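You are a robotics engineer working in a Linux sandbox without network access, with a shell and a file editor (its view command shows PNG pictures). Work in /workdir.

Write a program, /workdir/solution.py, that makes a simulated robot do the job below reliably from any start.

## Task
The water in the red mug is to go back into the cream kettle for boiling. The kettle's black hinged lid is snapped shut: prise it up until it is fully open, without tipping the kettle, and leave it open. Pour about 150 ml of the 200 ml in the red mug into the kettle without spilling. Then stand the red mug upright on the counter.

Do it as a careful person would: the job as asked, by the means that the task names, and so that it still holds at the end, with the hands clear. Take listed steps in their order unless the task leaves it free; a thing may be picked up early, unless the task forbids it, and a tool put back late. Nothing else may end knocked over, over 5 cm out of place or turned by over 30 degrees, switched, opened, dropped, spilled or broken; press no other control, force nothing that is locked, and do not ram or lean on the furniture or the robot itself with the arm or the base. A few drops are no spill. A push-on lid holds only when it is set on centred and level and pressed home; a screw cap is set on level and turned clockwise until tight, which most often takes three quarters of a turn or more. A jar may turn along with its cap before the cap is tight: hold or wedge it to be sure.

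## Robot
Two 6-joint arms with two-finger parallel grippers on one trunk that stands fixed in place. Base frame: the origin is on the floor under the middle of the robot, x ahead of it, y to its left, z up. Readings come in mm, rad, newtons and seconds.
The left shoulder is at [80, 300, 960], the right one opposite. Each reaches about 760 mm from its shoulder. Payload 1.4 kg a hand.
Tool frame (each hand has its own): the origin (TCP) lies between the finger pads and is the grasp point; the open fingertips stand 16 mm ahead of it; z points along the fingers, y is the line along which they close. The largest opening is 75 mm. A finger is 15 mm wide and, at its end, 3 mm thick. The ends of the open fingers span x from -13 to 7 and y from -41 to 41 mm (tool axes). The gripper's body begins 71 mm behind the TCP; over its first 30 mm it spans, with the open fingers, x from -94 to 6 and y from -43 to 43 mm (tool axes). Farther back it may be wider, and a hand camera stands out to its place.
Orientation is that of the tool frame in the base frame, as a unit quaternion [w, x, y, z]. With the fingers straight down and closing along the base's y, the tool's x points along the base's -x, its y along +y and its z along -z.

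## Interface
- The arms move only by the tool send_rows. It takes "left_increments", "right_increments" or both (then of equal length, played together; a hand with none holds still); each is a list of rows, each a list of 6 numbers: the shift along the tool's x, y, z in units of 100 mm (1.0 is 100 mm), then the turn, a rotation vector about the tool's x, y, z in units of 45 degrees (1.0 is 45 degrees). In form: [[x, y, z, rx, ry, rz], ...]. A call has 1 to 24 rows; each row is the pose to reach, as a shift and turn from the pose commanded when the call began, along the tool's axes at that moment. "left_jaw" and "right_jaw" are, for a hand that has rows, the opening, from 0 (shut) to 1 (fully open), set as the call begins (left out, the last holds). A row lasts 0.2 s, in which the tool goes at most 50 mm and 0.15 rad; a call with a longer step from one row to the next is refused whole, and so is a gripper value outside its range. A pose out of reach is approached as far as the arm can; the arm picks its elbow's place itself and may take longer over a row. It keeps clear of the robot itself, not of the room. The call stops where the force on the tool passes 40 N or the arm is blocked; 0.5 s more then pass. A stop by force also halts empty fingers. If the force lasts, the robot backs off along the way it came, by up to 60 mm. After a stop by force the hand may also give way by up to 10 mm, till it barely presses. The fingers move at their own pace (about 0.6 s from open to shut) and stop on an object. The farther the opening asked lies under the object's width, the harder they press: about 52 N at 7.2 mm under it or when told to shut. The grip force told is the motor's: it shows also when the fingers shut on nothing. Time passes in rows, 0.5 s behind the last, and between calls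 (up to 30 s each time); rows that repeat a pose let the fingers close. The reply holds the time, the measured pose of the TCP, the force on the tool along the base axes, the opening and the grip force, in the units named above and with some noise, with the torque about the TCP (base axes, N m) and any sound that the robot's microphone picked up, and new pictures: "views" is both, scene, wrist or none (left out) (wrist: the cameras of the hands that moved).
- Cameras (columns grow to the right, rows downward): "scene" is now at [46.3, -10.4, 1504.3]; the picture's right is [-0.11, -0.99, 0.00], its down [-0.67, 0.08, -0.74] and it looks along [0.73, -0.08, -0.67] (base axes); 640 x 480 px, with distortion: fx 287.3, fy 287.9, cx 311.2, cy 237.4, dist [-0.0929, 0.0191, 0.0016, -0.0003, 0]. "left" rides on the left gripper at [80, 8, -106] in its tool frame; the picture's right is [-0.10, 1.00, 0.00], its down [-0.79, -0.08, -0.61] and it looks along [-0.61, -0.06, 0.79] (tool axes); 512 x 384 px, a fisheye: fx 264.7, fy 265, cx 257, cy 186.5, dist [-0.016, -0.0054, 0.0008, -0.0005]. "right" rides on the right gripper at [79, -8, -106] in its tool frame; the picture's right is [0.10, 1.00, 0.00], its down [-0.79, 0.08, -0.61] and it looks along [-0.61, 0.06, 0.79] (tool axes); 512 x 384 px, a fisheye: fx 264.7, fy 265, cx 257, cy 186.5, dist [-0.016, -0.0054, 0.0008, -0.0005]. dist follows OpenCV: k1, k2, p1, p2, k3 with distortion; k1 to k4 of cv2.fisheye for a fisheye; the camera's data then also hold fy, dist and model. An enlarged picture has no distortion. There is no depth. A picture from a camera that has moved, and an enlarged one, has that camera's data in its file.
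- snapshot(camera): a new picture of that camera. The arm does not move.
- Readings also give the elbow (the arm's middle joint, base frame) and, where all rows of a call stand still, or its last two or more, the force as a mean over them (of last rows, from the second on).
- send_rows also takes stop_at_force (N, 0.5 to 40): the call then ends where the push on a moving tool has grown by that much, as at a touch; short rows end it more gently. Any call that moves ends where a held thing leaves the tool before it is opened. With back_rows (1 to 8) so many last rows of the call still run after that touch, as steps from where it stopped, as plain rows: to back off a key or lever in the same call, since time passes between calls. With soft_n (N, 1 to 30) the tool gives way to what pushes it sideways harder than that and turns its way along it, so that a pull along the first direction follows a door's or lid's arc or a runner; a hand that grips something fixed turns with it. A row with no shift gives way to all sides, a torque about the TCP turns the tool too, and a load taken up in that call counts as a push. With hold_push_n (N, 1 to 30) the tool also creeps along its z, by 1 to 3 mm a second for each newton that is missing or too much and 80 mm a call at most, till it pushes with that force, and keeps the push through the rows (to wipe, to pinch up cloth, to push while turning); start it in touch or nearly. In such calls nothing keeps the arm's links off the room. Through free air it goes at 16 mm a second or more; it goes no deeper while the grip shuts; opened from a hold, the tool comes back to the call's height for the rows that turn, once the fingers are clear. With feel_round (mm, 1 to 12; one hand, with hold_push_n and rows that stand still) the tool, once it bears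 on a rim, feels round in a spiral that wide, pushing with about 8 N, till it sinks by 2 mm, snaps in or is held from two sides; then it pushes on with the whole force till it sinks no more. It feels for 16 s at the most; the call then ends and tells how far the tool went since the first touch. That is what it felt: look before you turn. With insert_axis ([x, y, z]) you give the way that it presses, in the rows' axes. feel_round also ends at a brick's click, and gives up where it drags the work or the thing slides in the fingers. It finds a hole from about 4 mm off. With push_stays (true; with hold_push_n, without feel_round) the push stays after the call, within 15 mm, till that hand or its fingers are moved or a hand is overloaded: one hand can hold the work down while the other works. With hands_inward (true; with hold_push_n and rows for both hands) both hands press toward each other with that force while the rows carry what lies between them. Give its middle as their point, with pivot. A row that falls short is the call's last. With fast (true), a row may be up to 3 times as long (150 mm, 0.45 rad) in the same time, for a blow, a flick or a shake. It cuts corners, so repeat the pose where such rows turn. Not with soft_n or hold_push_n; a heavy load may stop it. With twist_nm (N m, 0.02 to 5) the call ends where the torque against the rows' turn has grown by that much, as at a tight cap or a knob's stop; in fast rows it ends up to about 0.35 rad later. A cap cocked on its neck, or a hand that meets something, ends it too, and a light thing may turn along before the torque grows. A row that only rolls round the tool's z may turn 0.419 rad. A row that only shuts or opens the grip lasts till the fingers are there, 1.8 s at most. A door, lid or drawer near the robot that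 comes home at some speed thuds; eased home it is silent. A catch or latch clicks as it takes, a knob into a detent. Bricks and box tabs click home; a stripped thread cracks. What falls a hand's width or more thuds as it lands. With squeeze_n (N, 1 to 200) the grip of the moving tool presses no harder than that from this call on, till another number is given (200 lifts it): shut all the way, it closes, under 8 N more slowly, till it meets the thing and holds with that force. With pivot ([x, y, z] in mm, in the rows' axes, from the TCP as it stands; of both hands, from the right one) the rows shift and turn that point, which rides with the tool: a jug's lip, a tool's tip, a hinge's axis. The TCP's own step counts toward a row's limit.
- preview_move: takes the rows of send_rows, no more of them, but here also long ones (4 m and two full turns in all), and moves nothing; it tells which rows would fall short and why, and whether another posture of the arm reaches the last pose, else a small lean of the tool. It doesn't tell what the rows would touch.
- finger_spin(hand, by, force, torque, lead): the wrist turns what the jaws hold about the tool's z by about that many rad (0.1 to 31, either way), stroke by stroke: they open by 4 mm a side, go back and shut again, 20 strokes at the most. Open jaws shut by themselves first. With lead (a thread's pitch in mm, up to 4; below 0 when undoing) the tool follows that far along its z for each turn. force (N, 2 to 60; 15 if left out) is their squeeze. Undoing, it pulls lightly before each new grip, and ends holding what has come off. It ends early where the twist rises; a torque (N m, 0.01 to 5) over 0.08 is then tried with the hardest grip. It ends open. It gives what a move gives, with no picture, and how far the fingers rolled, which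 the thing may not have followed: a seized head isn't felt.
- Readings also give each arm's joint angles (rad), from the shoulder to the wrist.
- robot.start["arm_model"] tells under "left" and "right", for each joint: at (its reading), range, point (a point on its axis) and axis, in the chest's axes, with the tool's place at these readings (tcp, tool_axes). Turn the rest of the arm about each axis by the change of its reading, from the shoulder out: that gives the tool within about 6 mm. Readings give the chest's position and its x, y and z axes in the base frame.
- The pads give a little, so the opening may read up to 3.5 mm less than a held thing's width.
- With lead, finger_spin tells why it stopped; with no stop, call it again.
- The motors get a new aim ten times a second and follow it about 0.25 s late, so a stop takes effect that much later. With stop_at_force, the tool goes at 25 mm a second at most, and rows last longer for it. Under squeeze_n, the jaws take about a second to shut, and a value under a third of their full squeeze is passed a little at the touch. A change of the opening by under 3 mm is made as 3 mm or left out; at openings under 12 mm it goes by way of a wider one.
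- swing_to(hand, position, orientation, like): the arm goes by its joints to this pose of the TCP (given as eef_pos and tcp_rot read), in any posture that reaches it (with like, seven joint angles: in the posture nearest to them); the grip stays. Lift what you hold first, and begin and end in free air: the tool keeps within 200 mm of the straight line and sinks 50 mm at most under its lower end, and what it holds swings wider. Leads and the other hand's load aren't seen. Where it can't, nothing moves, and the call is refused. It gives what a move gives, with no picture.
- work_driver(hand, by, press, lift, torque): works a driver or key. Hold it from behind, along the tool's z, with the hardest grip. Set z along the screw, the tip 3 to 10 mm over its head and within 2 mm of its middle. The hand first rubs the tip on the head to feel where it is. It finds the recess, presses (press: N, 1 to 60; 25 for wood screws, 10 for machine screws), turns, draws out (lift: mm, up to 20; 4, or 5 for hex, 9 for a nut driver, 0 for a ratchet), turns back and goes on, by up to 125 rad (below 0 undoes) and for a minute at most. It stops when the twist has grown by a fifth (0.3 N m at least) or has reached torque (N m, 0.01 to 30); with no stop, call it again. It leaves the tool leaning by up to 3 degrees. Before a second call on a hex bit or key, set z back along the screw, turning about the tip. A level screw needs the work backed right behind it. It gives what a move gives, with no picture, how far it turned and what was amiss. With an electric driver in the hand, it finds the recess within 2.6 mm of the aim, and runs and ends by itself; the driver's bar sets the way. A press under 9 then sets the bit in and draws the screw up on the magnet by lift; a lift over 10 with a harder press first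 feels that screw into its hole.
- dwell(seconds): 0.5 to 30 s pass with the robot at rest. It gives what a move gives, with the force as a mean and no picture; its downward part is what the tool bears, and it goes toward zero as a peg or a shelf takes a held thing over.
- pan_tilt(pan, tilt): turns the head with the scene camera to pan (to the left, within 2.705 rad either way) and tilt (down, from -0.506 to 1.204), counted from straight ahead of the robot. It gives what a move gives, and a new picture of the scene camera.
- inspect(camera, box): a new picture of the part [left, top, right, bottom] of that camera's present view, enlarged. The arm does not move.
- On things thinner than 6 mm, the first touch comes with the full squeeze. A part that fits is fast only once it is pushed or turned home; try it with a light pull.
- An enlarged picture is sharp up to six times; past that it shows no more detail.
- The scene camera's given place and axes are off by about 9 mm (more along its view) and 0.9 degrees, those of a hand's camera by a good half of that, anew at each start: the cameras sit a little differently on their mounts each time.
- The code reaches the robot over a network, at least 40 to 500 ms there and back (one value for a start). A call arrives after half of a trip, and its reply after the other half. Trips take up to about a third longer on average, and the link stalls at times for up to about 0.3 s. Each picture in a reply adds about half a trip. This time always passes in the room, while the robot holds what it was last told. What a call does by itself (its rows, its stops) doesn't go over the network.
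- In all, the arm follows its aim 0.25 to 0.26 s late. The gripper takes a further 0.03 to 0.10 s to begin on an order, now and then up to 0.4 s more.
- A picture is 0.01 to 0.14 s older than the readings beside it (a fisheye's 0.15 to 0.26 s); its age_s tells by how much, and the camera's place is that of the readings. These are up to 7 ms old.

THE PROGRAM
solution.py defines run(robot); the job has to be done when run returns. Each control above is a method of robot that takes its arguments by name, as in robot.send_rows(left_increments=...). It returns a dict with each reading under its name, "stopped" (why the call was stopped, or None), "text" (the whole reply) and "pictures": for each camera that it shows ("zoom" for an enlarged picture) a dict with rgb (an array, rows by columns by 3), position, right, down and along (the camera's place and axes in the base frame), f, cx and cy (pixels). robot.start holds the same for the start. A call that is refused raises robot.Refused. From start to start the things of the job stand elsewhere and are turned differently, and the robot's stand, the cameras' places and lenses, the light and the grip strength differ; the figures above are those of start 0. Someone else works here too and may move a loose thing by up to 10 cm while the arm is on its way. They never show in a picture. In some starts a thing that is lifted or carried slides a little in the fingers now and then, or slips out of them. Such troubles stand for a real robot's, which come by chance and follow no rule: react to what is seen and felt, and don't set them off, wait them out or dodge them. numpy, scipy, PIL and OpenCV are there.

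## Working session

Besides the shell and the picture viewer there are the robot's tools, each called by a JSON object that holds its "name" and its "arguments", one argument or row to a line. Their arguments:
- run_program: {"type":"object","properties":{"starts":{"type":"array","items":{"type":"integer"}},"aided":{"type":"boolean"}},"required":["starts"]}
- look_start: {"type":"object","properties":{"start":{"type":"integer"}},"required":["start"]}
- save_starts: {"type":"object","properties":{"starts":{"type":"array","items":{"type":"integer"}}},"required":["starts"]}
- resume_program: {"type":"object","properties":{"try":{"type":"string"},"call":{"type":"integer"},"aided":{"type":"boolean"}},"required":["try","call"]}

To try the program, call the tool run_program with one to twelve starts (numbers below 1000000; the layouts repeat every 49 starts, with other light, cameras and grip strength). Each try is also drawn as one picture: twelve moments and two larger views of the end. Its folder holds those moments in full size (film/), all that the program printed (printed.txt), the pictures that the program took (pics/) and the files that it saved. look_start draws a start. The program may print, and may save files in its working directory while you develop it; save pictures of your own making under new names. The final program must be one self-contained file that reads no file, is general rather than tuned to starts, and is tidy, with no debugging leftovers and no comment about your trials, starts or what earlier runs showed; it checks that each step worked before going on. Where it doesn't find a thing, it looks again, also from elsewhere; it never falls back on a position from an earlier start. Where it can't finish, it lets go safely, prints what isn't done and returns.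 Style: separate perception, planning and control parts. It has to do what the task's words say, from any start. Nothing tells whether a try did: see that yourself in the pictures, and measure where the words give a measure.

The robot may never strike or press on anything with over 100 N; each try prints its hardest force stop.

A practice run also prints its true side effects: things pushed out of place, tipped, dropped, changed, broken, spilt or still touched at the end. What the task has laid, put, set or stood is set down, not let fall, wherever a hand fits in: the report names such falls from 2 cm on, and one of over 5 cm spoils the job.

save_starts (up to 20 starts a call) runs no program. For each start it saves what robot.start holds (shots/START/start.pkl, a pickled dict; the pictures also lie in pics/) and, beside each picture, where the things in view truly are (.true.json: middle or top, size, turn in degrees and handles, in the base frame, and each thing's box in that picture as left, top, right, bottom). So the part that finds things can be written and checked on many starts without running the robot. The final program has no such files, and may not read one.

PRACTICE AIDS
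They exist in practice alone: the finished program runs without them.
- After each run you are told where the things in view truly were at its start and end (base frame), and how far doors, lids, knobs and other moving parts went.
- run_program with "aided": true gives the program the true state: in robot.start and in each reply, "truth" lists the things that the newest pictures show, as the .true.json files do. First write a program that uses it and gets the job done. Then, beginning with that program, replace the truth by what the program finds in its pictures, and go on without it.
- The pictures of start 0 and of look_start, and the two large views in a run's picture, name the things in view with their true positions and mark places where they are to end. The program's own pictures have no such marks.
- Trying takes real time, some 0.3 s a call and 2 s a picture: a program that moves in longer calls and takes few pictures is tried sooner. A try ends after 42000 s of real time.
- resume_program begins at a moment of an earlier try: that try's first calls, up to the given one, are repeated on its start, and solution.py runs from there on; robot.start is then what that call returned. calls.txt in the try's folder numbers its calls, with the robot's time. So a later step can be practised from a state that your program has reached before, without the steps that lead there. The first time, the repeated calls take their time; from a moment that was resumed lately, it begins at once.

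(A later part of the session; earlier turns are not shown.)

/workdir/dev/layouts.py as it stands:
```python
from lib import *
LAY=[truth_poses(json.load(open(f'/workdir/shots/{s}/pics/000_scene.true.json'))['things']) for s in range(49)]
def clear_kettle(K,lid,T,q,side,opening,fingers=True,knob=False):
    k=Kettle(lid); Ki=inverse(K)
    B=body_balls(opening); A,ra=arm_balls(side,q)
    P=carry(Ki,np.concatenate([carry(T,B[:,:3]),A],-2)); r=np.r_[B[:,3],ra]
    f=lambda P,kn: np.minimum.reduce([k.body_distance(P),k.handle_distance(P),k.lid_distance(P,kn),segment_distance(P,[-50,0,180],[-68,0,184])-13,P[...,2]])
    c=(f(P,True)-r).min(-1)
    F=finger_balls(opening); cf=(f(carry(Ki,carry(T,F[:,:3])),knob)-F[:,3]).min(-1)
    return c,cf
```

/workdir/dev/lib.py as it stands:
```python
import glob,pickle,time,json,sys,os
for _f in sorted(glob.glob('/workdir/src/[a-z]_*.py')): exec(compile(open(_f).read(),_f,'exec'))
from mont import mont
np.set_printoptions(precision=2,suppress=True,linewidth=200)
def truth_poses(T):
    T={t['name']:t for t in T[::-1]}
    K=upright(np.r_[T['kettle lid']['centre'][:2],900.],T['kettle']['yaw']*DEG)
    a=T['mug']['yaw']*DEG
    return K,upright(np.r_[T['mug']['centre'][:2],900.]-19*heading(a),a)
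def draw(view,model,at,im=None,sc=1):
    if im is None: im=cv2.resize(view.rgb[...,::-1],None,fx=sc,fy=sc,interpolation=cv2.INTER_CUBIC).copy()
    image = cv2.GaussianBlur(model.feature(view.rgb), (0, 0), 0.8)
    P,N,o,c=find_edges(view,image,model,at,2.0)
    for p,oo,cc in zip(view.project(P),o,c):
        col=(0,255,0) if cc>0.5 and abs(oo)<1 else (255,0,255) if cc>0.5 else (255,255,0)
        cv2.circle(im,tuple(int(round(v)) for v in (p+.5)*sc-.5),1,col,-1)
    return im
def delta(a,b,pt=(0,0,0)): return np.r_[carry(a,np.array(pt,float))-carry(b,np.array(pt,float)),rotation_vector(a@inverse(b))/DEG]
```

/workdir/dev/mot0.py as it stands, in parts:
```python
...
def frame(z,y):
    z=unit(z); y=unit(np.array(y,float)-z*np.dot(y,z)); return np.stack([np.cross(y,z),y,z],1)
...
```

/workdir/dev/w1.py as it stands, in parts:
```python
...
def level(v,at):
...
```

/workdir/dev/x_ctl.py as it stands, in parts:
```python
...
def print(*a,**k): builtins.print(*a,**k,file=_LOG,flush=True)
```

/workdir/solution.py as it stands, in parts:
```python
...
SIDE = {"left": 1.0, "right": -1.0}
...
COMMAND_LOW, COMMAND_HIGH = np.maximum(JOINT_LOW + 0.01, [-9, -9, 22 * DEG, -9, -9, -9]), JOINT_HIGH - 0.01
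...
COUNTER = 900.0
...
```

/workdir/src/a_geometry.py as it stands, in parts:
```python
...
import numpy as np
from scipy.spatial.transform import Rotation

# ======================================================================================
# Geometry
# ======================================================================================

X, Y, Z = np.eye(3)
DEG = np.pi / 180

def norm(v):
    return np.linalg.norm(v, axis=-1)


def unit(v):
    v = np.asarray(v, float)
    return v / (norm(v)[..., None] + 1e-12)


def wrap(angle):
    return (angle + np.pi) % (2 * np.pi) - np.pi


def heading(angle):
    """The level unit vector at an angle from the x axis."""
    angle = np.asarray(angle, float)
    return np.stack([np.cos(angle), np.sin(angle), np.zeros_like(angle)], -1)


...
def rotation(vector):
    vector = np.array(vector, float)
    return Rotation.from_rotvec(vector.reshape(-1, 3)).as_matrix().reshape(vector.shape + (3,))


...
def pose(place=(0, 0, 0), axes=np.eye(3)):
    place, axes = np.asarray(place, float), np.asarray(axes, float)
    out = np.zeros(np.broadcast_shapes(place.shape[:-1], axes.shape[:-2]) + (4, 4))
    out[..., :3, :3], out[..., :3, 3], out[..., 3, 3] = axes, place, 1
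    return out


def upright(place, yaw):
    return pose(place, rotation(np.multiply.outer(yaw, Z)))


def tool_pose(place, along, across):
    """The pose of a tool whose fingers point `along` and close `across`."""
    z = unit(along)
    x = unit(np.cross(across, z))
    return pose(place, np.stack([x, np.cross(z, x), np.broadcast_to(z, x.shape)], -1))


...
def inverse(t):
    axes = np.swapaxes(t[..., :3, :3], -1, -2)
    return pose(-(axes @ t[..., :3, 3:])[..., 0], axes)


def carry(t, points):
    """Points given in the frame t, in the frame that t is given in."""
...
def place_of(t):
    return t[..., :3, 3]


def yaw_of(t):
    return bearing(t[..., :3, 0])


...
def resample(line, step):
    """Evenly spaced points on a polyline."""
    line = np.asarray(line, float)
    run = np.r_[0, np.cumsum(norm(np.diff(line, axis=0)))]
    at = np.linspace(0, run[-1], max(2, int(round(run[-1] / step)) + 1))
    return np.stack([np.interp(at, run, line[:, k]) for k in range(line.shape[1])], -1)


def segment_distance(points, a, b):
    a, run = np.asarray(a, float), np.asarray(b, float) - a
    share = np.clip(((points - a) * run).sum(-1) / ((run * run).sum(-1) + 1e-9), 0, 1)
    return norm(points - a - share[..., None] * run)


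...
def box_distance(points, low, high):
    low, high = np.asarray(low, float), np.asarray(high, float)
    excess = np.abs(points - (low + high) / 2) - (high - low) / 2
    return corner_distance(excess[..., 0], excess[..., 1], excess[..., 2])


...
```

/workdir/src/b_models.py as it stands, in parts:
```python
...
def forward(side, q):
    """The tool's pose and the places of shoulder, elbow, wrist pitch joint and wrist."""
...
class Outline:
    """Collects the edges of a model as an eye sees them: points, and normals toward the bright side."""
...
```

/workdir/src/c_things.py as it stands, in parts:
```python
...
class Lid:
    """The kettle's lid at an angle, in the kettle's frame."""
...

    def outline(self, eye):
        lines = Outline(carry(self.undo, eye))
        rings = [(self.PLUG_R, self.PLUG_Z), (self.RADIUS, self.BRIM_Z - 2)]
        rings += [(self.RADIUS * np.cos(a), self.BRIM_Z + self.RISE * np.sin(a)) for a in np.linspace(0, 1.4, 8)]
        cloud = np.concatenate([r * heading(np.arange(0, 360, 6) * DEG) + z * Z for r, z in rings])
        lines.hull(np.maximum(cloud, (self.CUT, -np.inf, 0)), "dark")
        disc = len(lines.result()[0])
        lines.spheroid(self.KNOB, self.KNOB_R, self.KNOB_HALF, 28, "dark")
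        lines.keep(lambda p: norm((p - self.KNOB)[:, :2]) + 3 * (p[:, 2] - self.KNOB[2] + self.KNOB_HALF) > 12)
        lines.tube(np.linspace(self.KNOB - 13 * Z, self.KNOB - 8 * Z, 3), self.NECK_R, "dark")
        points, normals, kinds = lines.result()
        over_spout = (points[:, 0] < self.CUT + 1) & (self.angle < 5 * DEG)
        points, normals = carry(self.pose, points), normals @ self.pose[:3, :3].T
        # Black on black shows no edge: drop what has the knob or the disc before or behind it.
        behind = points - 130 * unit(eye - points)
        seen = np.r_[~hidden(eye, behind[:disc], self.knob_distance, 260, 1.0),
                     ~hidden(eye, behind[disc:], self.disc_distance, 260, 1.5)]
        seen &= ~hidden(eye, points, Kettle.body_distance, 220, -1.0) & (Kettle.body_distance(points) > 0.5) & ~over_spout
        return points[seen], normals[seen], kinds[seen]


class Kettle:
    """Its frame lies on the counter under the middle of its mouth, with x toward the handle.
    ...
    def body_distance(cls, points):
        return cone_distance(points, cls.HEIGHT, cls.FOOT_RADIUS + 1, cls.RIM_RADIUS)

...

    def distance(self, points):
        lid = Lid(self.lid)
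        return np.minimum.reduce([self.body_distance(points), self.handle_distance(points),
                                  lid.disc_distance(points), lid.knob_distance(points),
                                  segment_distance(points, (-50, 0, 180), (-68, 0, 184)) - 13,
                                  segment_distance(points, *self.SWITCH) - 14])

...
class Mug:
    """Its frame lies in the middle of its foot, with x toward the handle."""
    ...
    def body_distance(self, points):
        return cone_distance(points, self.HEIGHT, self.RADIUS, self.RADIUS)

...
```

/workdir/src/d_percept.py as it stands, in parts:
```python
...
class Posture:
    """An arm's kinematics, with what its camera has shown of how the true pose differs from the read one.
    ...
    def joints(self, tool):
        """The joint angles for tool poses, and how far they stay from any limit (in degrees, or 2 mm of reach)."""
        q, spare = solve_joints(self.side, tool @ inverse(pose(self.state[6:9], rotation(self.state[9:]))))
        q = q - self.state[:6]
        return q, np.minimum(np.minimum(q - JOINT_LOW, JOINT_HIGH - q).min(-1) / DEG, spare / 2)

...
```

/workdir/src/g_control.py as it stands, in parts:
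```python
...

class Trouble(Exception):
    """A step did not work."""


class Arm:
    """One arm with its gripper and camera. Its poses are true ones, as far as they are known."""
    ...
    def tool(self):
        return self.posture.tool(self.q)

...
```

```bash
cd /workdir; cat > src/e_plan.py <<'E'


# ======================================================================================
# Planning
# ======================================================================================

ENOUGH, PLENTY = 6.0, 14.0  # ease: degrees from a joint's limit, or mm from an obstacle


def grid(*values):
    """Every combination of some values, as one array for each."""
    return [column.ravel() for column in np.meshgrid(*values, indexing="ij")]


def finger_balls(opening):
    """Balls (x, y, z, radius) that fill the fingers, in the tool frame."""
    one = np.array([(0, 2, 12, 5), (-20, 4, -8, 6), (0, 7, -25, 7), (-38, 7, -24, 7), (-4, 12, -45, 12), (-56, 12, -46, 12)])
    one = one + (0, opening / 2, 0, 0)
    return np.r_[one, one * (1, -1, 1, 1)]


def body_balls(opening):
    """Balls that fill the gripper's body, its motor and its camera."""
    reach = max(45.0, opening / 2 + 31) - 15
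    plate = [(x, y, -78, 19) for x in (-10, -44, -79) for y in (-reach, 0, reach)]
    rest = [(-44, 0, -115, 32), (-44, 0, -145, 32), (-80, 0, -108, 17),
            (5, 0, -122, 13), (30, 0, -121, 14), (55, 0, -120, 16), (88, 0, -118, 24)]
    return np.array(plate + rest, float)


def hand_balls(opening):
    return np.r_[body_balls(opening), finger_balls(opening)]


def mug_balls(mug):
    """Balls that fill a mug at a pose."""
    middles = [26 * heading(angle) + z * Z for angle in np.arange(0, 360, 40) * DEG for z in (12, 48, 84)]
    return np.insert(carry(mug, middles), 3, 15, axis=1)


def arm_balls(side, q):
    """Middles and radii of balls that fill the arm's links."""
    shoulder, elbow, knuckle, wrist = np.moveaxis(forward(side, q)[1], -2, 0)
    back = unit(np.cross(wrist - knuckle, heading(q[..., 0] + np.pi / 2)))
    middles = [wrist, wrist + 55 * back, knuckle, knuckle + 45 * back]
    middles += [elbow + share * (knuckle - elbow) for share in (0, 0.2, 0.4, 0.6, 0.8)]
    middles += [shoulder + share * (elbow - shoulder) for share in (0.45, 0.7)]
    return np.stack(middles, -2), np.array([38, 44, 44, 38, 58, 52, 45, 42, 42, 48, 50], float)


class Room(NamedTuple):
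    """What an arm has to keep clear of. Beyond `back` the counter holds other crockery."""
    kettle: np.ndarray = None
    lid: float = 0.0
    mug: np.ndarray = None
    back: float = 800.0

    def distance(self, points, side):
        own = points * (1, SIDE[side], 1)
        parts = [box_distance(points, (280, -900, 0), (1200, 900, COUNTER)),
                 box_distance(points, (self.back, -900, 0), (1200, 900, COUNTER + 100)),
                 box_distance(points, (600, -900, 0), (1200, -400, 1220)),  # the appliances
                 box_distance(own, (-200, -900, 0), (330, -230, 1330)),  # the other arm, parked
                 box_distance(own, (-200, -230, 0), (110, 130, 1700)),  # trunk and head
                 830 - points[..., 0]]
        if self.kettle is not None:
            parts.append(Kettle(self.lid).distance(carry(inverse(self.kettle), points)))
        if self.mug is not None:
            parts.append(Mug().distance(carry(inverse(self.mug), points)))
        return np.minimum.reduce(parts)

    def clearance(self, side, q, tools, balls):
        middles, radii = arm_balls(side, q)
        points = np.concatenate([carry(tools, balls[:, :3]), middles], -2)
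        return (self.distance(points, side) - np.r_[balls[:, 3], radii]).min(-1)


def ease(posture, stages):
    """How easily an arm takes the poses of some stages, for each of many candidates.

    A stage is the tool's poses, the room then, the balls that fill the hand, and the clearance to keep in hand.
    """
    solved = [posture.joints(tools) for tools, *_ in stages]
    least = np.minimum(np.min([margin for _, margin in solved], axis=0), PLENTY)
    for (before, _), (after, _) in zip(solved, solved[1:]):
        least[np.abs(after - before).max(-1) > 80 * DEG] = -np.inf
    for (q, _), (tools, room, balls, keep) in zip(solved, stages):
        left = least > 0
        if left.any():
            least[left] = np.minimum(least[left], room.clearance(posture.side, q[left], tools[left], balls) - keep)
    return least


def find_route(start, end, spread, judge):
    """A short way between two points in any coordinates, along which judge(points) stays large."""
    random, shares = np.random.default_rng(0), np.linspace(0, 1, 9)[1:, None]
    best = np.linspace(start, end, 4)
    for shrink in (1.0, 1.0, 0.6, 0.6, 0.3):
        corners = np.repeat(best[None], 40, axis=0)
        corners[1:, 1:3] += shrink * spread * (random.normal(size=(39, 1, len(start))) + 0.7 * random.normal(size=(39, 2, len(start))))
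        ways = (corners[:, :-1, None] + shares * np.diff(corners, axis=1)[:, :, None]).reshape(40, -1, len(start))
        steps = norm(np.diff(ways, axis=1, prepend=corners[:, :1]) / spread)
        margins = judge(ways)
        chosen = np.argmin((steps * (1 + (np.maximum(60 - margins, 0) / 15) ** 2 + 5 * np.maximum(10 - margins, 0))).sum(1))
        best = corners[chosen]
    if margins[chosen].min() < min(5, judge(best[[0, 3]]).min() - 3):
        raise Trouble("no free way for the arm")
    return best


def route_empty(posture, room, start, end, opening):
    """Joint angles close together on a free way for an empty hand."""
    def judge(q):
        limits = np.minimum(q - COMMAND_LOW, COMMAND_HIGH - q).min(-1) / DEG
        return np.minimum(room.clearance(posture.side, q, posture.tool(q), hand_balls(opening)), 30 + 6 * limits)

    return resample(find_route(start, end, np.array([0.2, 0.25, 0.25, 0.35, 0.35, 0.35]), judge), 0.03)[1:]


def route_upright(posture, room, hold, start, end):
    """Poses close together on a free way for the upright mug, which the tool holds at the pose `hold` in it."""
    balls = np.r_[hand_balls(14), mug_balls(inverse(hold))]

    def judge(way):
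        tools = upright(way[..., :3], way[..., 3] / 200) @ hold
        q, margin = posture.joints(tools)
        return np.minimum(room.clearance(posture.side, q, tools, balls), 4 * margin)

    ends = [np.r_[place_of(mug), 200 * (np.pi + wrap(yaw_of(mug) - np.pi))] for mug in (start, end)]
    way = resample(find_route(*ends, np.array([50.0, 50, 50, 50]), judge), 10)[1:]
    return upright(way[:, :3], way[:, 3] / 200)


class Prise(NamedTuple):
    """The shut fingers as a blade that goes in at the spout and levers the lid up. Poses are in the kettle's frame."""
    side: str
    skew: float
    face: int

    def blade(self, x, z, slope, length):
        """The blade that slopes down over the point (x, z) and reaches `length` beyond it."""
        skew, face = np.asarray(self.skew)[..., None], np.asarray(self.face)[..., None]
        up, ahead = np.sin(slope) * X + np.cos(slope) * Z, np.cos(slope) * X - np.sin(slope) * Z
        tip = x * X + z * Z + length * ahead + (length - 14) * np.tan(0.8 * (skew + 20 * DEG * face)) * Y
        return tool_pose(tip, np.cos(skew) * ahead + np.sin(skew) * Y, face * up) @ pose((1, 0, -18))

    def entering(self, length):
        return self.blade(-55.5, 196, 50 * DEG, length)

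    def stand_off(self):
        return pose(40 * Z) @ self.entering(-15) @ pose(-70 * Z)

    def levering(self, slope):
        return self.blade(-55.5, 201 - slope / DEG / 10, slope, 26)

    def lifting(self, lid):
        x, _, z = carry(Lid(lid).pose, (-22, 0, 187))
        return self.blade(x - 25, z + 3, 8 * DEG, 26)

    def askew(self):
        """How far the blade, whose one edge slants, points off the kettle's middle plane."""
        return np.abs(self.skew + 20 * DEG * self.face)


def plan_prise(postures, room):
    """The best way to prise the lid, or None."""
    options = []
    for side, posture in postures.items():
        ways, balls = Prise(side, *grid(np.arange(-50, 51, 5) * DEG, (1, -1))), body_balls(0)
        stages = [(ways.stand_off(), 0), (ways.entering(25), 0), (ways.levering(8 * DEG), 5 * DEG),
                  (ways.lifting(45 * DEG), 50 * DEG), (ways.lifting(Lid.FULLY_OPEN), Lid.FULLY_OPEN)]
        eases = ease(posture, [(room.kettle @ tools, room._replace(lid=lid), balls, 0) for tools, lid in stages])
        options += [(3 * min(e, 10) - askew / DEG, Prise(side, skew, face))
                    for e, askew, skew, face in zip(eases, ways.askew(), ways.skew, ways.face) if e > ENOUGH and askew < 31 * DEG]
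    return best_of(options)


def best_of(options):
    """Of pairs of a worth and a plan, the plan of most worth; None if there is none."""
    return max(options, key=lambda option: option[0])[1] if options else None


def tilt_leaving(volume):
    """The tilt at which the mug holds so many ml."""
    across, tilts = np.linspace(-Mug.BORE, Mug.BORE, 281), np.arange(0, 89, 0.25) * DEG
    depths = np.maximum(Mug.HEIGHT - Mug.FLOOR - np.outer(np.tan(tilts), Mug.BORE - across), 0)
    volumes = depths @ (2 * np.sqrt(Mug.BORE ** 2 - across ** 2)) * (across[1] - across[0]) / 1000
    return np.interp(-volume, -volumes, tilts)


def pinch(place, toward, pitch):
    """The tool at a place, with its fingers pointing to a bearing and pitched down, and closing level."""
    pitch = np.asarray(pitch)[..., None]
    return tool_pose(place, np.cos(pitch) * heading(toward) - np.sin(pitch) * Z, heading(toward + np.pi / 2))


HANDLE_HOLD = pinch((61, 0, 56), np.pi, 30 * DEG)  # the tool in the mug's frame
HANDLE_OPENING = 48.0


def backed_off(tool, back=90, up=25):
    return pose(up * Z) @ tool @ pose(-back * Z)


class Pour(NamedTuple):
    """The mug tilts toward the bearing `toward` in the kettle's frame, with its handle at `handle` from that way."""
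    toward: float
    handle: float
    lift: float

    def mug(self, tilt):
        """The mug's pose in the kettle's frame: its lip sinks and comes forward as it tilts."""
        height = np.interp(tilt / DEG, [0, 30, 46, 75], [115, 75, 52, 28]) + self.lift
        short = np.interp(tilt / DEG, [0, 46, 75], [30, 18, 12])
        lip = np.multiply.outer(Kettle.HEIGHT + height, Z) - 12 * X - short * heading(self.toward)
        return upright(lip, self.toward) @ pose(axes=rotation(tilt * Y)) @ upright((-38, 0, -Mug.HEIGHT), self.handle)


def plan_pour(posture, room, hold=HANDLE_HOLD):
    """The best way for an arm to pour into the open kettle, or None."""
    handles = np.array([60, 75, 90, 105, 120]) * DEG
    ways = Pour(*grid(np.arange(0, 360, 10) * DEG, np.r_[handles, -handles], (0.0, 15, 30)))
    room, balls = room._replace(lid=Lid.FULLY_OPEN, mug=None), np.r_[hand_balls(14), mug_balls(inverse(hold))]
    eases = ease(posture, [(room.kettle @ ways.mug(tilt * DEG) @ hold, room, balls, 4) for tilt in (0, 25, 45, 60, 76)])
    worth = eases - ways.lift / 10 - 6 * np.abs(np.cos(ways.handle))
    return best_of([(worth[k], Pour(*(column[k] for column in ways))) for k in np.flatnonzero(eases > ENOUGH)])


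def ease_of_taking(posture, room, mugs):
    """How easily an arm takes mugs at some poses by the handle and lifts them."""
    tools, room, balls = mugs @ HANDLE_HOLD, room._replace(mug=None), hand_balls(HANDLE_OPENING)
    return ease(posture, [(backed_off(tools), room, balls, 16), (tools, room, balls, 2), (pose(70 * Z) @ tools, room, balls, 16)])


class Slide(NamedTuple):
    """An arm takes a thing with the tool at the pose `hold` in its frame, and slides it over the counter to `goal`."""
    side: str
    hold: np.ndarray
    goal: np.ndarray


RIM_OPENING, KETTLE_OPENING = 26.0, 60.0


def between(start, goal, share):
    """The upright pose a share of the way from one to another."""
    return upright(place_of(start) + share * (place_of(goal) - place_of(start)),
                   yaw_of(start) + share * wrap(yaw_of(goal) - yaw_of(start)))


def plan_mug_slide(postures, room, pourers):
    """A slide of the mug by its rim that leaves its handle in, or nearer to, the reach of an arm that can pour."""
    x, y, _ = place_of(room.mug)
    inner = np.clip(place_of(room.kettle)[0] - x, -110, 40)
    steps = np.unique(np.round(np.array(grid((0, inner / 2, inner), (-80, -40, 0, 40))).T, -1), axis=0)
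    step, turn = grid(range(len(steps)), np.arange(-180, 180, 10) * DEG)
    goals = upright(np.insert((x, y) + steps[step], 2, COUNTER, axis=1), yaw_of(room.mug) + turn)
    apart = Kettle(room.lid).distance(carry(inverse(room.kettle), place_of(goals) + 50 * Z))
    good = np.max([ease_of_taking(postures[side], room, goals) for side in pourers], axis=0) >= PLENTY
    good &= np.roll(good.reshape(-1, 36), 1, 1).ravel() & np.roll(good.reshape(-1, 36), -1, 1).ravel() & (apart > 100)
    if not good.any():
        return None
    rest = (np.abs(wrap(turn[:, None] - turn[good])) / DEG + norm(steps[step][:, None] - steps[step][good])).min(1)
    cost = 25 * (rest > 0) + 0.3 * rest + 0.05 * np.abs(turn) / DEG + 0.05 * norm(steps[step]) + 0.01 * steps[step, 0]
    chosen = np.flatnonzero((rest < rest[(turn == 0) & ~steps[step].any(1)].min()) & (np.abs(turn) < 135 * DEG) & (apart > 90) | good)

    around, way, pitch = grid(np.arange(30, 331, 15) * DEG, (1, -1), np.array([45, 60, 75]) * DEG)
    holds = pinch(37.3 * heading(around) + Mug.HEIGHT * Z, around + way * np.pi / 2, pitch) @ pose((7, 0, 5))
    bare, balls, options = room._replace(mug=None), body_balls(RIM_OPENING), []
    for side, posture in postures.items():
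        tools = room.mug @ holds
        first = ease(posture, [(backed_off(tools, 50, 45), room, balls, 16), (tools, room, balls, 0)])
        hold, goal = grid(np.flatnonzero(first > ENOUGH), chosen)
        if len(hold):
            tools = [between(room.mug, goals[goal], share) @ holds[hold] for share in (0, 0.33, 0.67, 1)]
            eases = np.minimum(first[hold], ease(posture, [(t, bare, balls, 12) for t in tools + [pose(60 * Z) @ tools[-1]]]))
            worth = eases - cost[goal] + pitch[hold]
            options += [(worth[k], Slide(side, holds[hold[k]], goals[goal[k]])) for k in np.flatnonzero(eases > ENOUGH)]
    return best_of(options)


def plan_kettle_slide(postures, room, goal, lids):
    """A slide of the kettle by the top of its handle to a pose, with the lid at any of some angles; or None."""
    pitch, lean = grid(np.array([10, 20, 30, 40]) * DEG, np.arange(-45, 46, 15) * DEG)
    holds = pose((100, 0, 177), rotation(np.outer(lean, X))) @ pinch((0, 0, 0), np.full(len(pitch), np.pi), pitch)
    kettles = [between(room.kettle, goal, share) for share in np.linspace(0, 1, 5)]
    if min(Kettle(0.0).distance(carry(inverse(kettle), mug_balls(room.mug)[:, :3])).min() for kettle in kettles) < 45:
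        return None
    balls, options = body_balls(KETTLE_OPENING), []
    for side, posture in postures.items():
        stages = [(backed_off(kettles[0] @ holds, 70), kettles[0])] + [(kettle @ holds, kettle) for kettle in kettles]
        stages.append((backed_off(goal @ holds, 70), goal))
        eases = np.min([ease(posture, [(tools, room._replace(kettle=kettle, lid=lid), balls, 6) for tools, kettle in stages])
                        for lid in lids], axis=0)
        worth = eases - 5 * np.abs(lean) - 5 * np.abs(pitch - 25 * DEG)
        options += [(worth[k], Slide(side, holds[k], goal)) for k in np.flatnonzero(eases > ENOUGH)]
    return best_of(options)


def workable(postures, room):
    """Whether the lid can be prised and the mug be poured where the kettle stands."""
    return bool(plan_prise(postures, room)) and any(plan_pour(posture, room) for posture in postures.values())


def plan_kettle_turn(postures, room):
    """The least slide of the kettle, there and back, that makes it workable even if it falls short a little; or None."""
    turns, pulls = grid(np.arange(-120, 121, 10) * DEG, (0, 25))
    for k in np.argsort(np.abs(turns) / DEG + 0.7 * pulls):
        goal = upright(place_of(room.kettle) - pulls[k] * X, yaw_of(room.kettle) + turns[k])
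        if all(workable(postures, room._replace(kettle=between(room.kettle, goal, share))) for share in (1, 0.8)):
            slide = plan_kettle_slide(postures, room, goal, (0.0, Lid.FULLY_OPEN))
            if slide:
                return slide
    return None
E
python3 - <<'E'
p='/workdir/src/c_things.py'; s=open(p).read()
s=s.replace('''    def outline(self, eye):
        lines = Outline(eye)
        heights = np.linspace(12, 88, 16)''','''    def distance(self, points):
        return np.minimum(self.body_distance(points), segment_distance(points, (55, 0, 35), (58, 0, 68)) - 18)

    def outline(self, eye):
        lines = Outline(eye)
        heights = np.linspace(12, 88, 16)''')
open(p,'w').write(s)
p='/workdir/src/g_control.py'; s=open(p).read()
s=s.replace('''class Trouble(Exception):
    """A step did not work."""


''','')
open(p,'w').write(s)
p='/workdir/src/a_geometry.py'; s=open(p).read()
s=s.replace('''import Rotation

''','''import Rotation


class Trouble(Exception):
    """A step did not work."""


''',1)
open(p,'w').write(s)
E
cat > dev/q1.py <<'E'
from layouts import *
P={h:Posture(h) for h in SIDE}
ang=lambda T: round(yaw_of(T)/DEG)
for s in (map(int,sys.argv[1:]) if sys.argv[1:] else range(49)):
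    K,M=LAY[s]; t=time.time(); room=Room(K,0.,M,M[0,3]+70); out=f'{s:2d} K{place_of(K)[:2].astype(int)} {ang(K):4d}'
    if not workable(P,room):
        sl=plan_kettle_turn(P,room)
        if sl is None: print(out,'NO TURN'); continue
        out+=f' TURN {sl.side[0]} {ang(sl.goal)} dx{sl.goal[0,3]-K[0,3]:.0f} z{sl.hold[:3,2].round(1)}'; room=room._replace(kettle=sl.goal)
    p=plan_prise(P,room); out+=f' | prise {p.side[0]} {p.skew/DEG:.0f} {p.face} '
    room=room._replace(lid=Lid.FULLY_OPEN); pp={h:plan_pour(P[h],room) for h in SIDE}; pr=[h for h in pp if pp[h]]
    out+='| pour '+' '.join(f'{h[0]} {wrap(pp[h].toward+yaw_of(room.kettle))/DEG:.0f} {pp[h].handle/DEG:.0f} {pp[h].lift:.0f}' for h in pr)+f' | M{place_of(M)[:2].astype(int)} {ang(M)}'
    for k in range(4):
        e={h:ease_of_taking(P[h],room,room.mug[None])[0] for h in pr}; h=max(e,key=e.get)
        if e[h]>8: out+=f' take {h[0]} {e[h]:.0f}'; break
        sl=plan_mug_slide(P,room,pr)
        if sl is None: out+=' NO SLIDE'; break
        out+=f' slide {sl.side[0]} {(place_of(sl.goal)-place_of(room.mug))[:2].astype(int)} {ang(sl.goal)} p{np.arcsin(-sl.hold[2,2])/DEG:.0f}'; room=room._replace(mug=sl.goal)
    print(out,round(time.time()-t,1),flush=True)
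E
dev/r q1
```

```text
 0 K[580 157]  127 NO TURN
 1 K[446  49]  115 | prise r -45 1 | pour r 145 90 15 | M[ 430 -187] -146 take r 14 0.2
 2 K[541 171]  120 TURN l 100 dx-25 z[-0.8 -0.5 -0.5] | prise r -50 1 | pour l 110 75 15 | M[ 599 -121] 11 NO SLIDE 0.4
 3 K[464 148]   88 | prise r -40 1 | pour l 108 75 15 | M[ 426 -179] 92 NO SLIDE 0.1
 4 K[541 279]  -78 | prise l 40 -1 | pour l -108 -90 15 | M[439  20] 62 NO SLIDE 0.1
 5 K[401 175]  -89 | prise l 40 -1 | pour l -129 -90 15 | M[ 451 -164] -172 NO SLIDE 0.1
 6 K[498 212]  -87 | prise l 40 -1 | pour l -127 -90 15 | M[ 499 -123] -66 NO SLIDE 0.1
 7 K[551 188]   -2 | prise l -20 1 | pour l 58 90 15 | M[ 674 -144] -63 NO SLIDE 0.1
 8 K[544 208]  121 NO TURN
 9 K[545 -31]   77 | prise r -35 1 | pour r 107 90 15 | M[ 586 -246] 115 NO SLIDE 0.2
10 K[516 146]  -56 | prise l 25 -1 | pour l -96 -90 15 | M[ 470 -147] 65 NO SLIDE 0.1
11 K[542 172]  100 | prise r -50 1 | pour l 110 75 15 | M[ 539 -127] 23 NO SLIDE 0.1
12 K[493  74]   55 | prise r -30 1 | pour l 75 90 15 r 125 90 15 | M[ 409 -218] 93 slide r [0 0] -167 p45 take r 14 0.6
13 K[565  78]  103 NO TURN
14 K[576  90]   54 | prise l -50 1 | pour l 74 75 15 | M[ 634 -254] 109 NO SLIDE 0.1
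15 K[535 145]    7 | prise l -20 1 | pour l 47 90 15 | M[ 564 -139] -66 NO SLIDE 0.1
16 K[581  45]   95 TURN l 85 dx-25 z[-0.8 -0.5 -0.5] | prise r -40 1 | pour r 105 90 15 | M[ 597 -162] -55 NO SLIDE 0.6
17 K[544 193]   83 NO TURN
18 K[525 163] -173 NO TURN
19 K[598 156]  134 NO TURN
20 K[581  94]  143 NO TURN
21 K[547 150]   80 | prise r -50 1 | pour l 100 75 15 | M[ 535 -108] -143 NO SLIDE 0.1
22 K[556 123]   90 | prise r -50 1 | pour l 70 105 30 | M[ 558 -120] 180 NO SLIDE 0.1
23 K[597 210]  178 NO TURN
24 K[569 244] -175 NO TURN
25 K[609 172] -101 TURN r -91 dx0 z[-0.9  0.2 -0.2] | prise l 50 -1 | pour l -91 -90 30 | M[ 525 -167] 82 NO SLIDE 0.1
26 K[499 187]  -96 | prise l 45 -1 | pour l -126 -90 15 | M[ 437 -109] -105 NO SLIDE 0.1
27 K[551  63]  101 TURN l 101 dx-25 z[-0.9 -0.2 -0.4] | prise r -45 1 | pour r 111 90 15 | M[ 424 -194] -88 slide r [0 0] -158 p60 take r 14 0.8
28 K[464 196]  -77 | prise l 35 -1 | pour l -117 -90 15 | M[ 583 -153] -123 NO SLIDE 0.1
29 K[531 119] -149 TURN r -99 dx-25 z[-0.9 -0.1 -0.3] | prise l 45 -1 | pour l -129 -90 15 | M[384 -92] -87 NO SLIDE 0.6
30 K[564 144]   98 TURN l 98 dx-25 z[-0.8 -0.5 -0.5] | prise r -50 1 | pour l 58 120 30 | M[ 591 -146] 60 NO SLIDE 0.4
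31 K[536 295] -132 NO TURN
32 K[559 178]   69 | prise l -50 1 | pour l 89 90 15 | M[ 636 -159] -128 NO SLIDE 0.1
33 K[526 219] -128 TURN r -98 dx0 z[-1.  -0.1 -0.2] | prise l 50 -1 | pour l -118 -90 15 | M[ 438 -139] 28 NO SLIDE 0.2
34 K[589 116]  -79 | prise l 40 -1 | pour l -109 -90 15 | M[ 486 -122] -38 NO SLIDE 0.1
35 K[554 135]   82 | prise r -50 1 | pour l 82 90 15 | M[ 644 -178] 98 NO SLIDE 0.1
36 K[512  57]   19 | prise l -30 1 | pour l 49 90 15 r -31 -90 15 | M[ 567 -181] -130 take r 13 0.2
37 K[566 143]   33 | prise l -30 1 | pour l 63 90 15 | M[ 567 -202] 15 NO SLIDE 0.1
38 K[507 163]  -73 | prise l 30 -1 | pour l -113 -90 15 | M[ 512 -257] 160 NO SLIDE 0.1
39 K[597 110]  -48 | prise l 30 -1 | pour l -88 -90 15 | M[ 689 -205] -78 NO SLIDE 0.1
40 K[539 282]  102 NO TURN
41 K[562 184] -162 NO TURN
42 K[505 152]   56 | prise l -40 1 | pour l 86 90 15 | M[ 617 -204] 14 NO SLIDE 0.1
43 K[519 122]  135 TURN l 95 dx-25 z[-0.8 -0.5 -0.5] | prise r -40 1 | pour l 105 75 15 | M[ 489 -188] -107 NO SLIDE 0.7
44 K[569 167]    2 | prise l -20 1 | pour l 52 90 15 | M[ 657 -187] 116 NO SLIDE 0.1
45 K[538 119]  -89 | prise l 40 -1 | pour l -119 -90 15 | M[ 575 -212] -10 NO SLIDE 0.1
46 K[581  12]   68 | prise r -40 1 | pour r 108 90 15 | M[ 568 -287] 70 NO SLIDE 0.1
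47 K[604 123]   90 NO TURN
48 K[541 193] -153 TURN r -93 dx-25 z[-1.  -0.1 -0.1] | prise l 45 -1 | pour l -123 -90 15 | M[612 -74] -163 NO SLIDE 0.6
```

```bash
cd /workdir; sed -i 's/(tools, room, balls, 2), (pose(70/(tools, room, balls, 0), (pose(70/' src/e_plan.py; cat > dev/q2.py <<'E'
from layouts import *
P={h:Posture(h) for h in SIDE}
for s in (13,17,47,40,8,0,20,23,31):
    K,M=LAY[s]; room=Room(K,0.,M,M[0,3]+70)
    if s in (20,): K=upright(place_of(K),90*DEG)
    if s in (23,31): K=upright(place_of(K),-95*DEG)
    room=room._replace(kettle=K)
    print(s,place_of(K)[:2],round(yaw_of(K)/DEG),[bool(plan_pour(P[h],room)) for h in SIDE])
    for side,posture in P.items():
        ways, balls = Prise(side, *grid(np.arange(-50, 51, 5) * DEG, (1, -1))), body_balls(0)
        stages = [(ways.stand_off(), 0), (ways.entering(25), 0), (ways.levering(8 * DEG), 5 * DEG),(ways.lifting(45 * DEG), 50 * DEG), (ways.lifting(Lid.FULLY_OPEN), Lid.FULLY_OPEN)]
        m=np.array([posture.joints(K@t)[1] for t,l in stages]); c=np.array([room._replace(lid=l).clearance(side,posture.joints(K@t)[0],K@t,balls) for t,l in stages])
        v=np.where(ways.askew()<31*DEG,np.minimum(m,c).min(0),-999); i=np.argmax(v)
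        print('   ',side,round(ways.skew[i]/DEG),ways.face[i],m[:,i].round(),c[:,i].round(),(posture.joints(K@stages[int(np.argmin(m[:,i]))][0][i])[0]/DEG).round())
E
dev/r q2
```

```text
13 [565.  78.] 103 [False, False]
    left -50 1 [-92. -51. -81. -79. -65.] [20. 36. 38. 32. 42.] [-50.  54.  14. 115.  60. -46.]
    right -50 1 [12. 17. 37. 37. 26.] [82. 36. 38. 32. 42.] [22. 23. 48. 49. 17. 38.]
17 [544. 193.] 83 [True, False]
    left -50 1 [-2. 32. 18. 21. 26.] [35. 36. 38. 32. 42.] [-44.  40.  14.  90.  52.   0.]
    right -50 1 [ 1.  2. 33. 28.  6.] [18. 33. 34. 31. 29.] [ 49.  37.  25.  60. -24.  62.]
47 [604. 123.] 90 [False, False]
    left -50 1 [-50. -19.   2.  -0.   6.] [34. 36. 38. 32. 42.] [-45.  49.  14.  91.  57. -12.]
    right -50 1 [ 3.  2. 35. 24.  6.] [64. 36. 38. 32. 42.] [33. 52. 26. 41. -4. 50.]
40 [539. 282.] 102 [True, False]
    left -50 1 [-16.  22.  10.  12.  16.] [60. 36. 38. 32. 42.] [-35.  42.  14. 100.  57. -15.]
    right -50 1 [-20. -26.  10.  -5. -22.] [32. 34. 38. 32. 29.] [47. 62. 14. 44. -6. 51.]
8 [544. 208.] 121 [False, False]
    left -50 1 [-85. -40. -73. -76. -75.] [53. 36. 37. 32. 42.] [-39.  53.  14. 128.  59. -59.]
    right -50 1 [-22. -21.   7.  -3. -11.] [74. 36. 38. 32. 42.] [30. 48. 14. 62. 25. 32.]
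0 [580. 157.] 127 [False, False]
    left -50 1 [-124.  -79. -102.  -98.  -85.] [54. 36. 38. 32. 42.] [-39.  58.  14. 133.  57. -71.]
    right -50 1 [-38. -31.  -7. -14. -17.] [91. 36. 38. 32. 42.] [22. 50. 14. 65. 37. 22.]
20 [581.  94.] 90 [False, False]
    left -50 1 [-56. -22.  -4.  -5.   4.] [23. 36. 38. 32. 42.] [-49.  50.  14.  96.  58. -19.]
    right -50 1 [14. 16. 35. 35. 22.] [64. 36. 38. 32. 42.] [31. 21. 52. 46. -2. 49.]
23 [597. 210.] -95 [True, False]
    left 50 -1 [ 8. 29. 31. 34. 39.] [144.  36.  38.  32.  42.] [ 17.  25.  42.  64. -42. -17.]
    right 50 -1 [-192. -156. -190. -186. -172.] [-14.   8.   8.   9.  12.] [ 62.  63.  14. 113. -60.  54.]
31 [536. 295.] -95 [True, False]
    left 50 -1 [ 6. 40. 18. 21. 26.] [161.  36.  38.  32.  42.] [ 33.  26.  39.  80. -53.   0.]
    right 50 -1 [-220. -182. -212. -207. -192.] [-36. -12. -11. -11.  -8.] [ 69.  65.  14. 122. -58.  66.]
```

```bash
cd /workdir; cat > dev/q3.py <<'E'
from layouts import *
P={h:Posture(h) for h in SIDE}
for s in (13,47,8,0,20,22,30,14,25):
    K,M=LAY[s]; room=Room(K,Lid.FULLY_OPEN,None,M[0,3]+70)
    if s in (20,): K=upright(place_of(K),90*DEG)
    room=room._replace(kettle=K)
    print(s,place_of(K)[:2],round(yaw_of(K)/DEG))
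    for side,posture in P.items():
        handles = np.array([45,60, 75, 90, 105, 120,135]) * DEG
        ways = Pour(*grid(np.arange(0, 360, 10) * DEG, np.r_[handles, -handles], (0.0, 15, 30)))
        balls=np.r_[hand_balls(14), mug_balls(inverse(HANDLE_HOLD))]
        T=[K@ways.mug(t*DEG)@HANDLE_HOLD for t in (0,25,45,60,76)]
        m=np.array([posture.joints(t)[1] for t in T]); c=np.array([room.clearance(side,posture.joints(t)[0],t,balls) for t in T])
        for first in (0,2):
            v=np.minimum(m,c-4)[first:].min(0); i=np.argmax(v)
            print('   ',side,round(wrap(ways.toward[i]+yaw_of(K))/DEG),round(ways.handle[i]/DEG),ways.lift[i],m[:,i].round(),c[:,i].round(),(posture.joints(T[int(np.argmin(m[:,i]))][i])[0]/DEG).round())
E
dev/r q3
```

```text
13 [565.  78.] 103
    left 73 105 15.0 [-3.  7. 22. 33. 41.] [32. 20. 25. 15.  0.] [-44.  41.  14.  73.  35. -24.]
    left 123 75 30.0 [-46.  -4.  30.  48.  48.] [40. 32. 32. 33. 28.] [-43.  46.  14.  80.  49. -42.]
    right 123 90 0.0 [-0. 11. 24. 34. 45.] [16.  5. 11. 15. 16.] [28. 44. 14. 62.  4. -2.]
    right 133 75 30.0 [-15.   9.  30.  44.  44.] [47. 31. 34. 43. 39.] [30. 43. 14. 63. -2.  1.]
47 [604. 123.] 90
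    left 60 105 30.0 [ 6.  6. 11. 15. 23.] [46. 32. 35. 25.  7.] [-24.  26.  38.  60.  -6. -25.]
    left 120 75 30.0 [-38.   1.  33.  52.  51.] [47. 31. 34. 44. 41.] [-36.  46.  14.  73.  43. -32.]
    right 110 90 0.0 [-16. -14.  -7.  -2.   7.] [16.  5. 11. 15. 16.] [ 36.  47.  14.  60. -14.   8.]
    right 150 60 30.0 [-41.  -7.  19.  32.  40.] [46. 31. 33. 35. 24.] [33. 48. 14. 58. -2.  1.]
8 [544. 208.] 121
    left 61 120 30.0 [23. 13. 11.  9.  9.] [46. 30. 31. 24.  7.] [ -5.  19.  45.  73. -30. -46.]
    left 151 75 30.0 [-56. -10.  28.  27.  27.] [47. 31. 34. 44. 41.] [-32.  46.  14. 100.  58. -67.]
    right 121 90 0.0 [-22. -19. -11.  -6.   3.] [17. -0.  6. 10.  3.] [ 43.  49.  14.  58. -10.   6.]
    right 161 60 30.0 [-48. -13.  12.  24.  32.] [47. 32. 34. 32. 21.] [40. 49. 14. 57.  0. -0.]
0 [580. 157.] 127
    left 57 120 30.0 [11.  0. -2. -4. -4.] [37. 29. 30. 21.  6.] [ -5.  41.  14.  83. -44. -55.]
    left 147 75 15.0 [-67. -21.  17.  29.  29.] [31. 18. 21. 30. 29.] [-35.  50.  14.  95.  57. -65.]
    right 117 90 0.0 [-20. -16.  -8.  -1.   7.] [17.  3.  9.  9.  4.] [38. 48. 14. 58. -9.  5.]
    right 157 60 30.0 [-46. -11.  15.  28.  35.] [46. 32. 34. 25. 19.] [35. 49. 14. 57.  2. -1.]
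20 [581.  94.] 90
    left 60 105 30.0 [ 6.  8. 16. 21. 30.] [46. 32. 35. 25.  7.] [-36.  25.  39.  58.  19. -11.]
    left 120 75 30.0 [-40.   1.  34.  53.  51.] [47. 31. 34. 44. 41.] [-41.  46.  14.  76.  46. -36.]
    right 110 90 0.0 [-3.  0.  8. 14. 23.] [16.  5. 11. 15. 16.] [ 34.  45.  14.  62. -12.   7.]
    right 140 75 30.0 [-25.   1.  24.  38.  45.] [47. 30. 33. 42. 36.] [29. 45. 14. 61.  5. -3.]
22 [556. 123.] 90
    left 70 105 30.0 [ 8. 14. 26. 35. 46.] [45. 30. 30. 31. 13.] [-39.  22.  42.  61.  29. -19.]
    left 120 75 30.0 [-26.  14.  48.  55.  51.] [47. 31. 34. 44. 41.] [-40.  43.  14.  78.  45. -35.]
    right 110 90 0.0 [-3. -1.  5. 10. 19.] [16.  5. 11. 14.  7.] [ 39.  45.  14.  63. -17.  10.]
    right 150 75 30.0 [-28.  -0.  24.  39.  46.] [46. 30. 31. 35. 30.] [30. 46. 14. 62. 13. -8.]
30 [564. 144.] 98
    left 68 105 30.0 [12. 16. 26. 33. 43.] [46. 32. 35. 25.  7.] [-35.  18.  49.  57.  24. -15.]
    left 128 75 30.0 [-36.   7.  41.  48.  49.] [47. 31. 34. 44. 41.] [-38.  44.  14.  82.  49. -42.]
    right 118 90 0.0 [-10.  -5.   3.  10.  19.] [16.  5. 11. 15. 12.] [37. 46. 14. 60. -8.  5.]
    right 158 60 30.0 [-36.  -0.  26.  40.  40.] [46. 31. 33. 35. 24.] [35. 47. 14. 59.  3. -2.]
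14 [576.  90.] 54
    left 74 75 15.0 [14. 39. 61. 57. 44.] [31. 18. 21. 30. 29.] [-30.  19.  52.  49.  -1.   1.]
    left 84 90 30.0 [-5. 16. 39. 54. 42.] [46. 32. 35. 44. 45.] [-40.  40.  14.  71.  29. -19.]
    right 114 90 0.0 [ 0.  6. 15. 22. 31.] [17.  6. 15. 14. 15.] [33. 42. 19. 60. -8.  5.]
    right 124 75 30.0 [-16.   3.  22.  35.  42.] [37. 29. 30. 27. 23.] [ 35.  43.  14.  64. -14.   8.]
25 [609. 172.] -101
    left -111 -75 15.0 [11. 36. 60. 59. 44.] [32. 15. 17. 17. 16.] [-5. 23. 47. 50. -1.  1.]
    left -131 -75 30.0 [-9. 24. 52. 61. 48.] [47. 31. 34. 44. 41.] [  2.  41.  14.  69. -24.  15.]
    right -31 -90 0.0 [-36. -34. -29. -24. -17.] [ 17.   4. -11. -11. -11.] [42. 51. 14. 57. 14. -9.]
    right -71 -75 15.0 [-58. -31.  -9.   4.  15.] [22. 19. -2. -5. -4.] [ 50.  52.  14.  55. -14.   8.]
```

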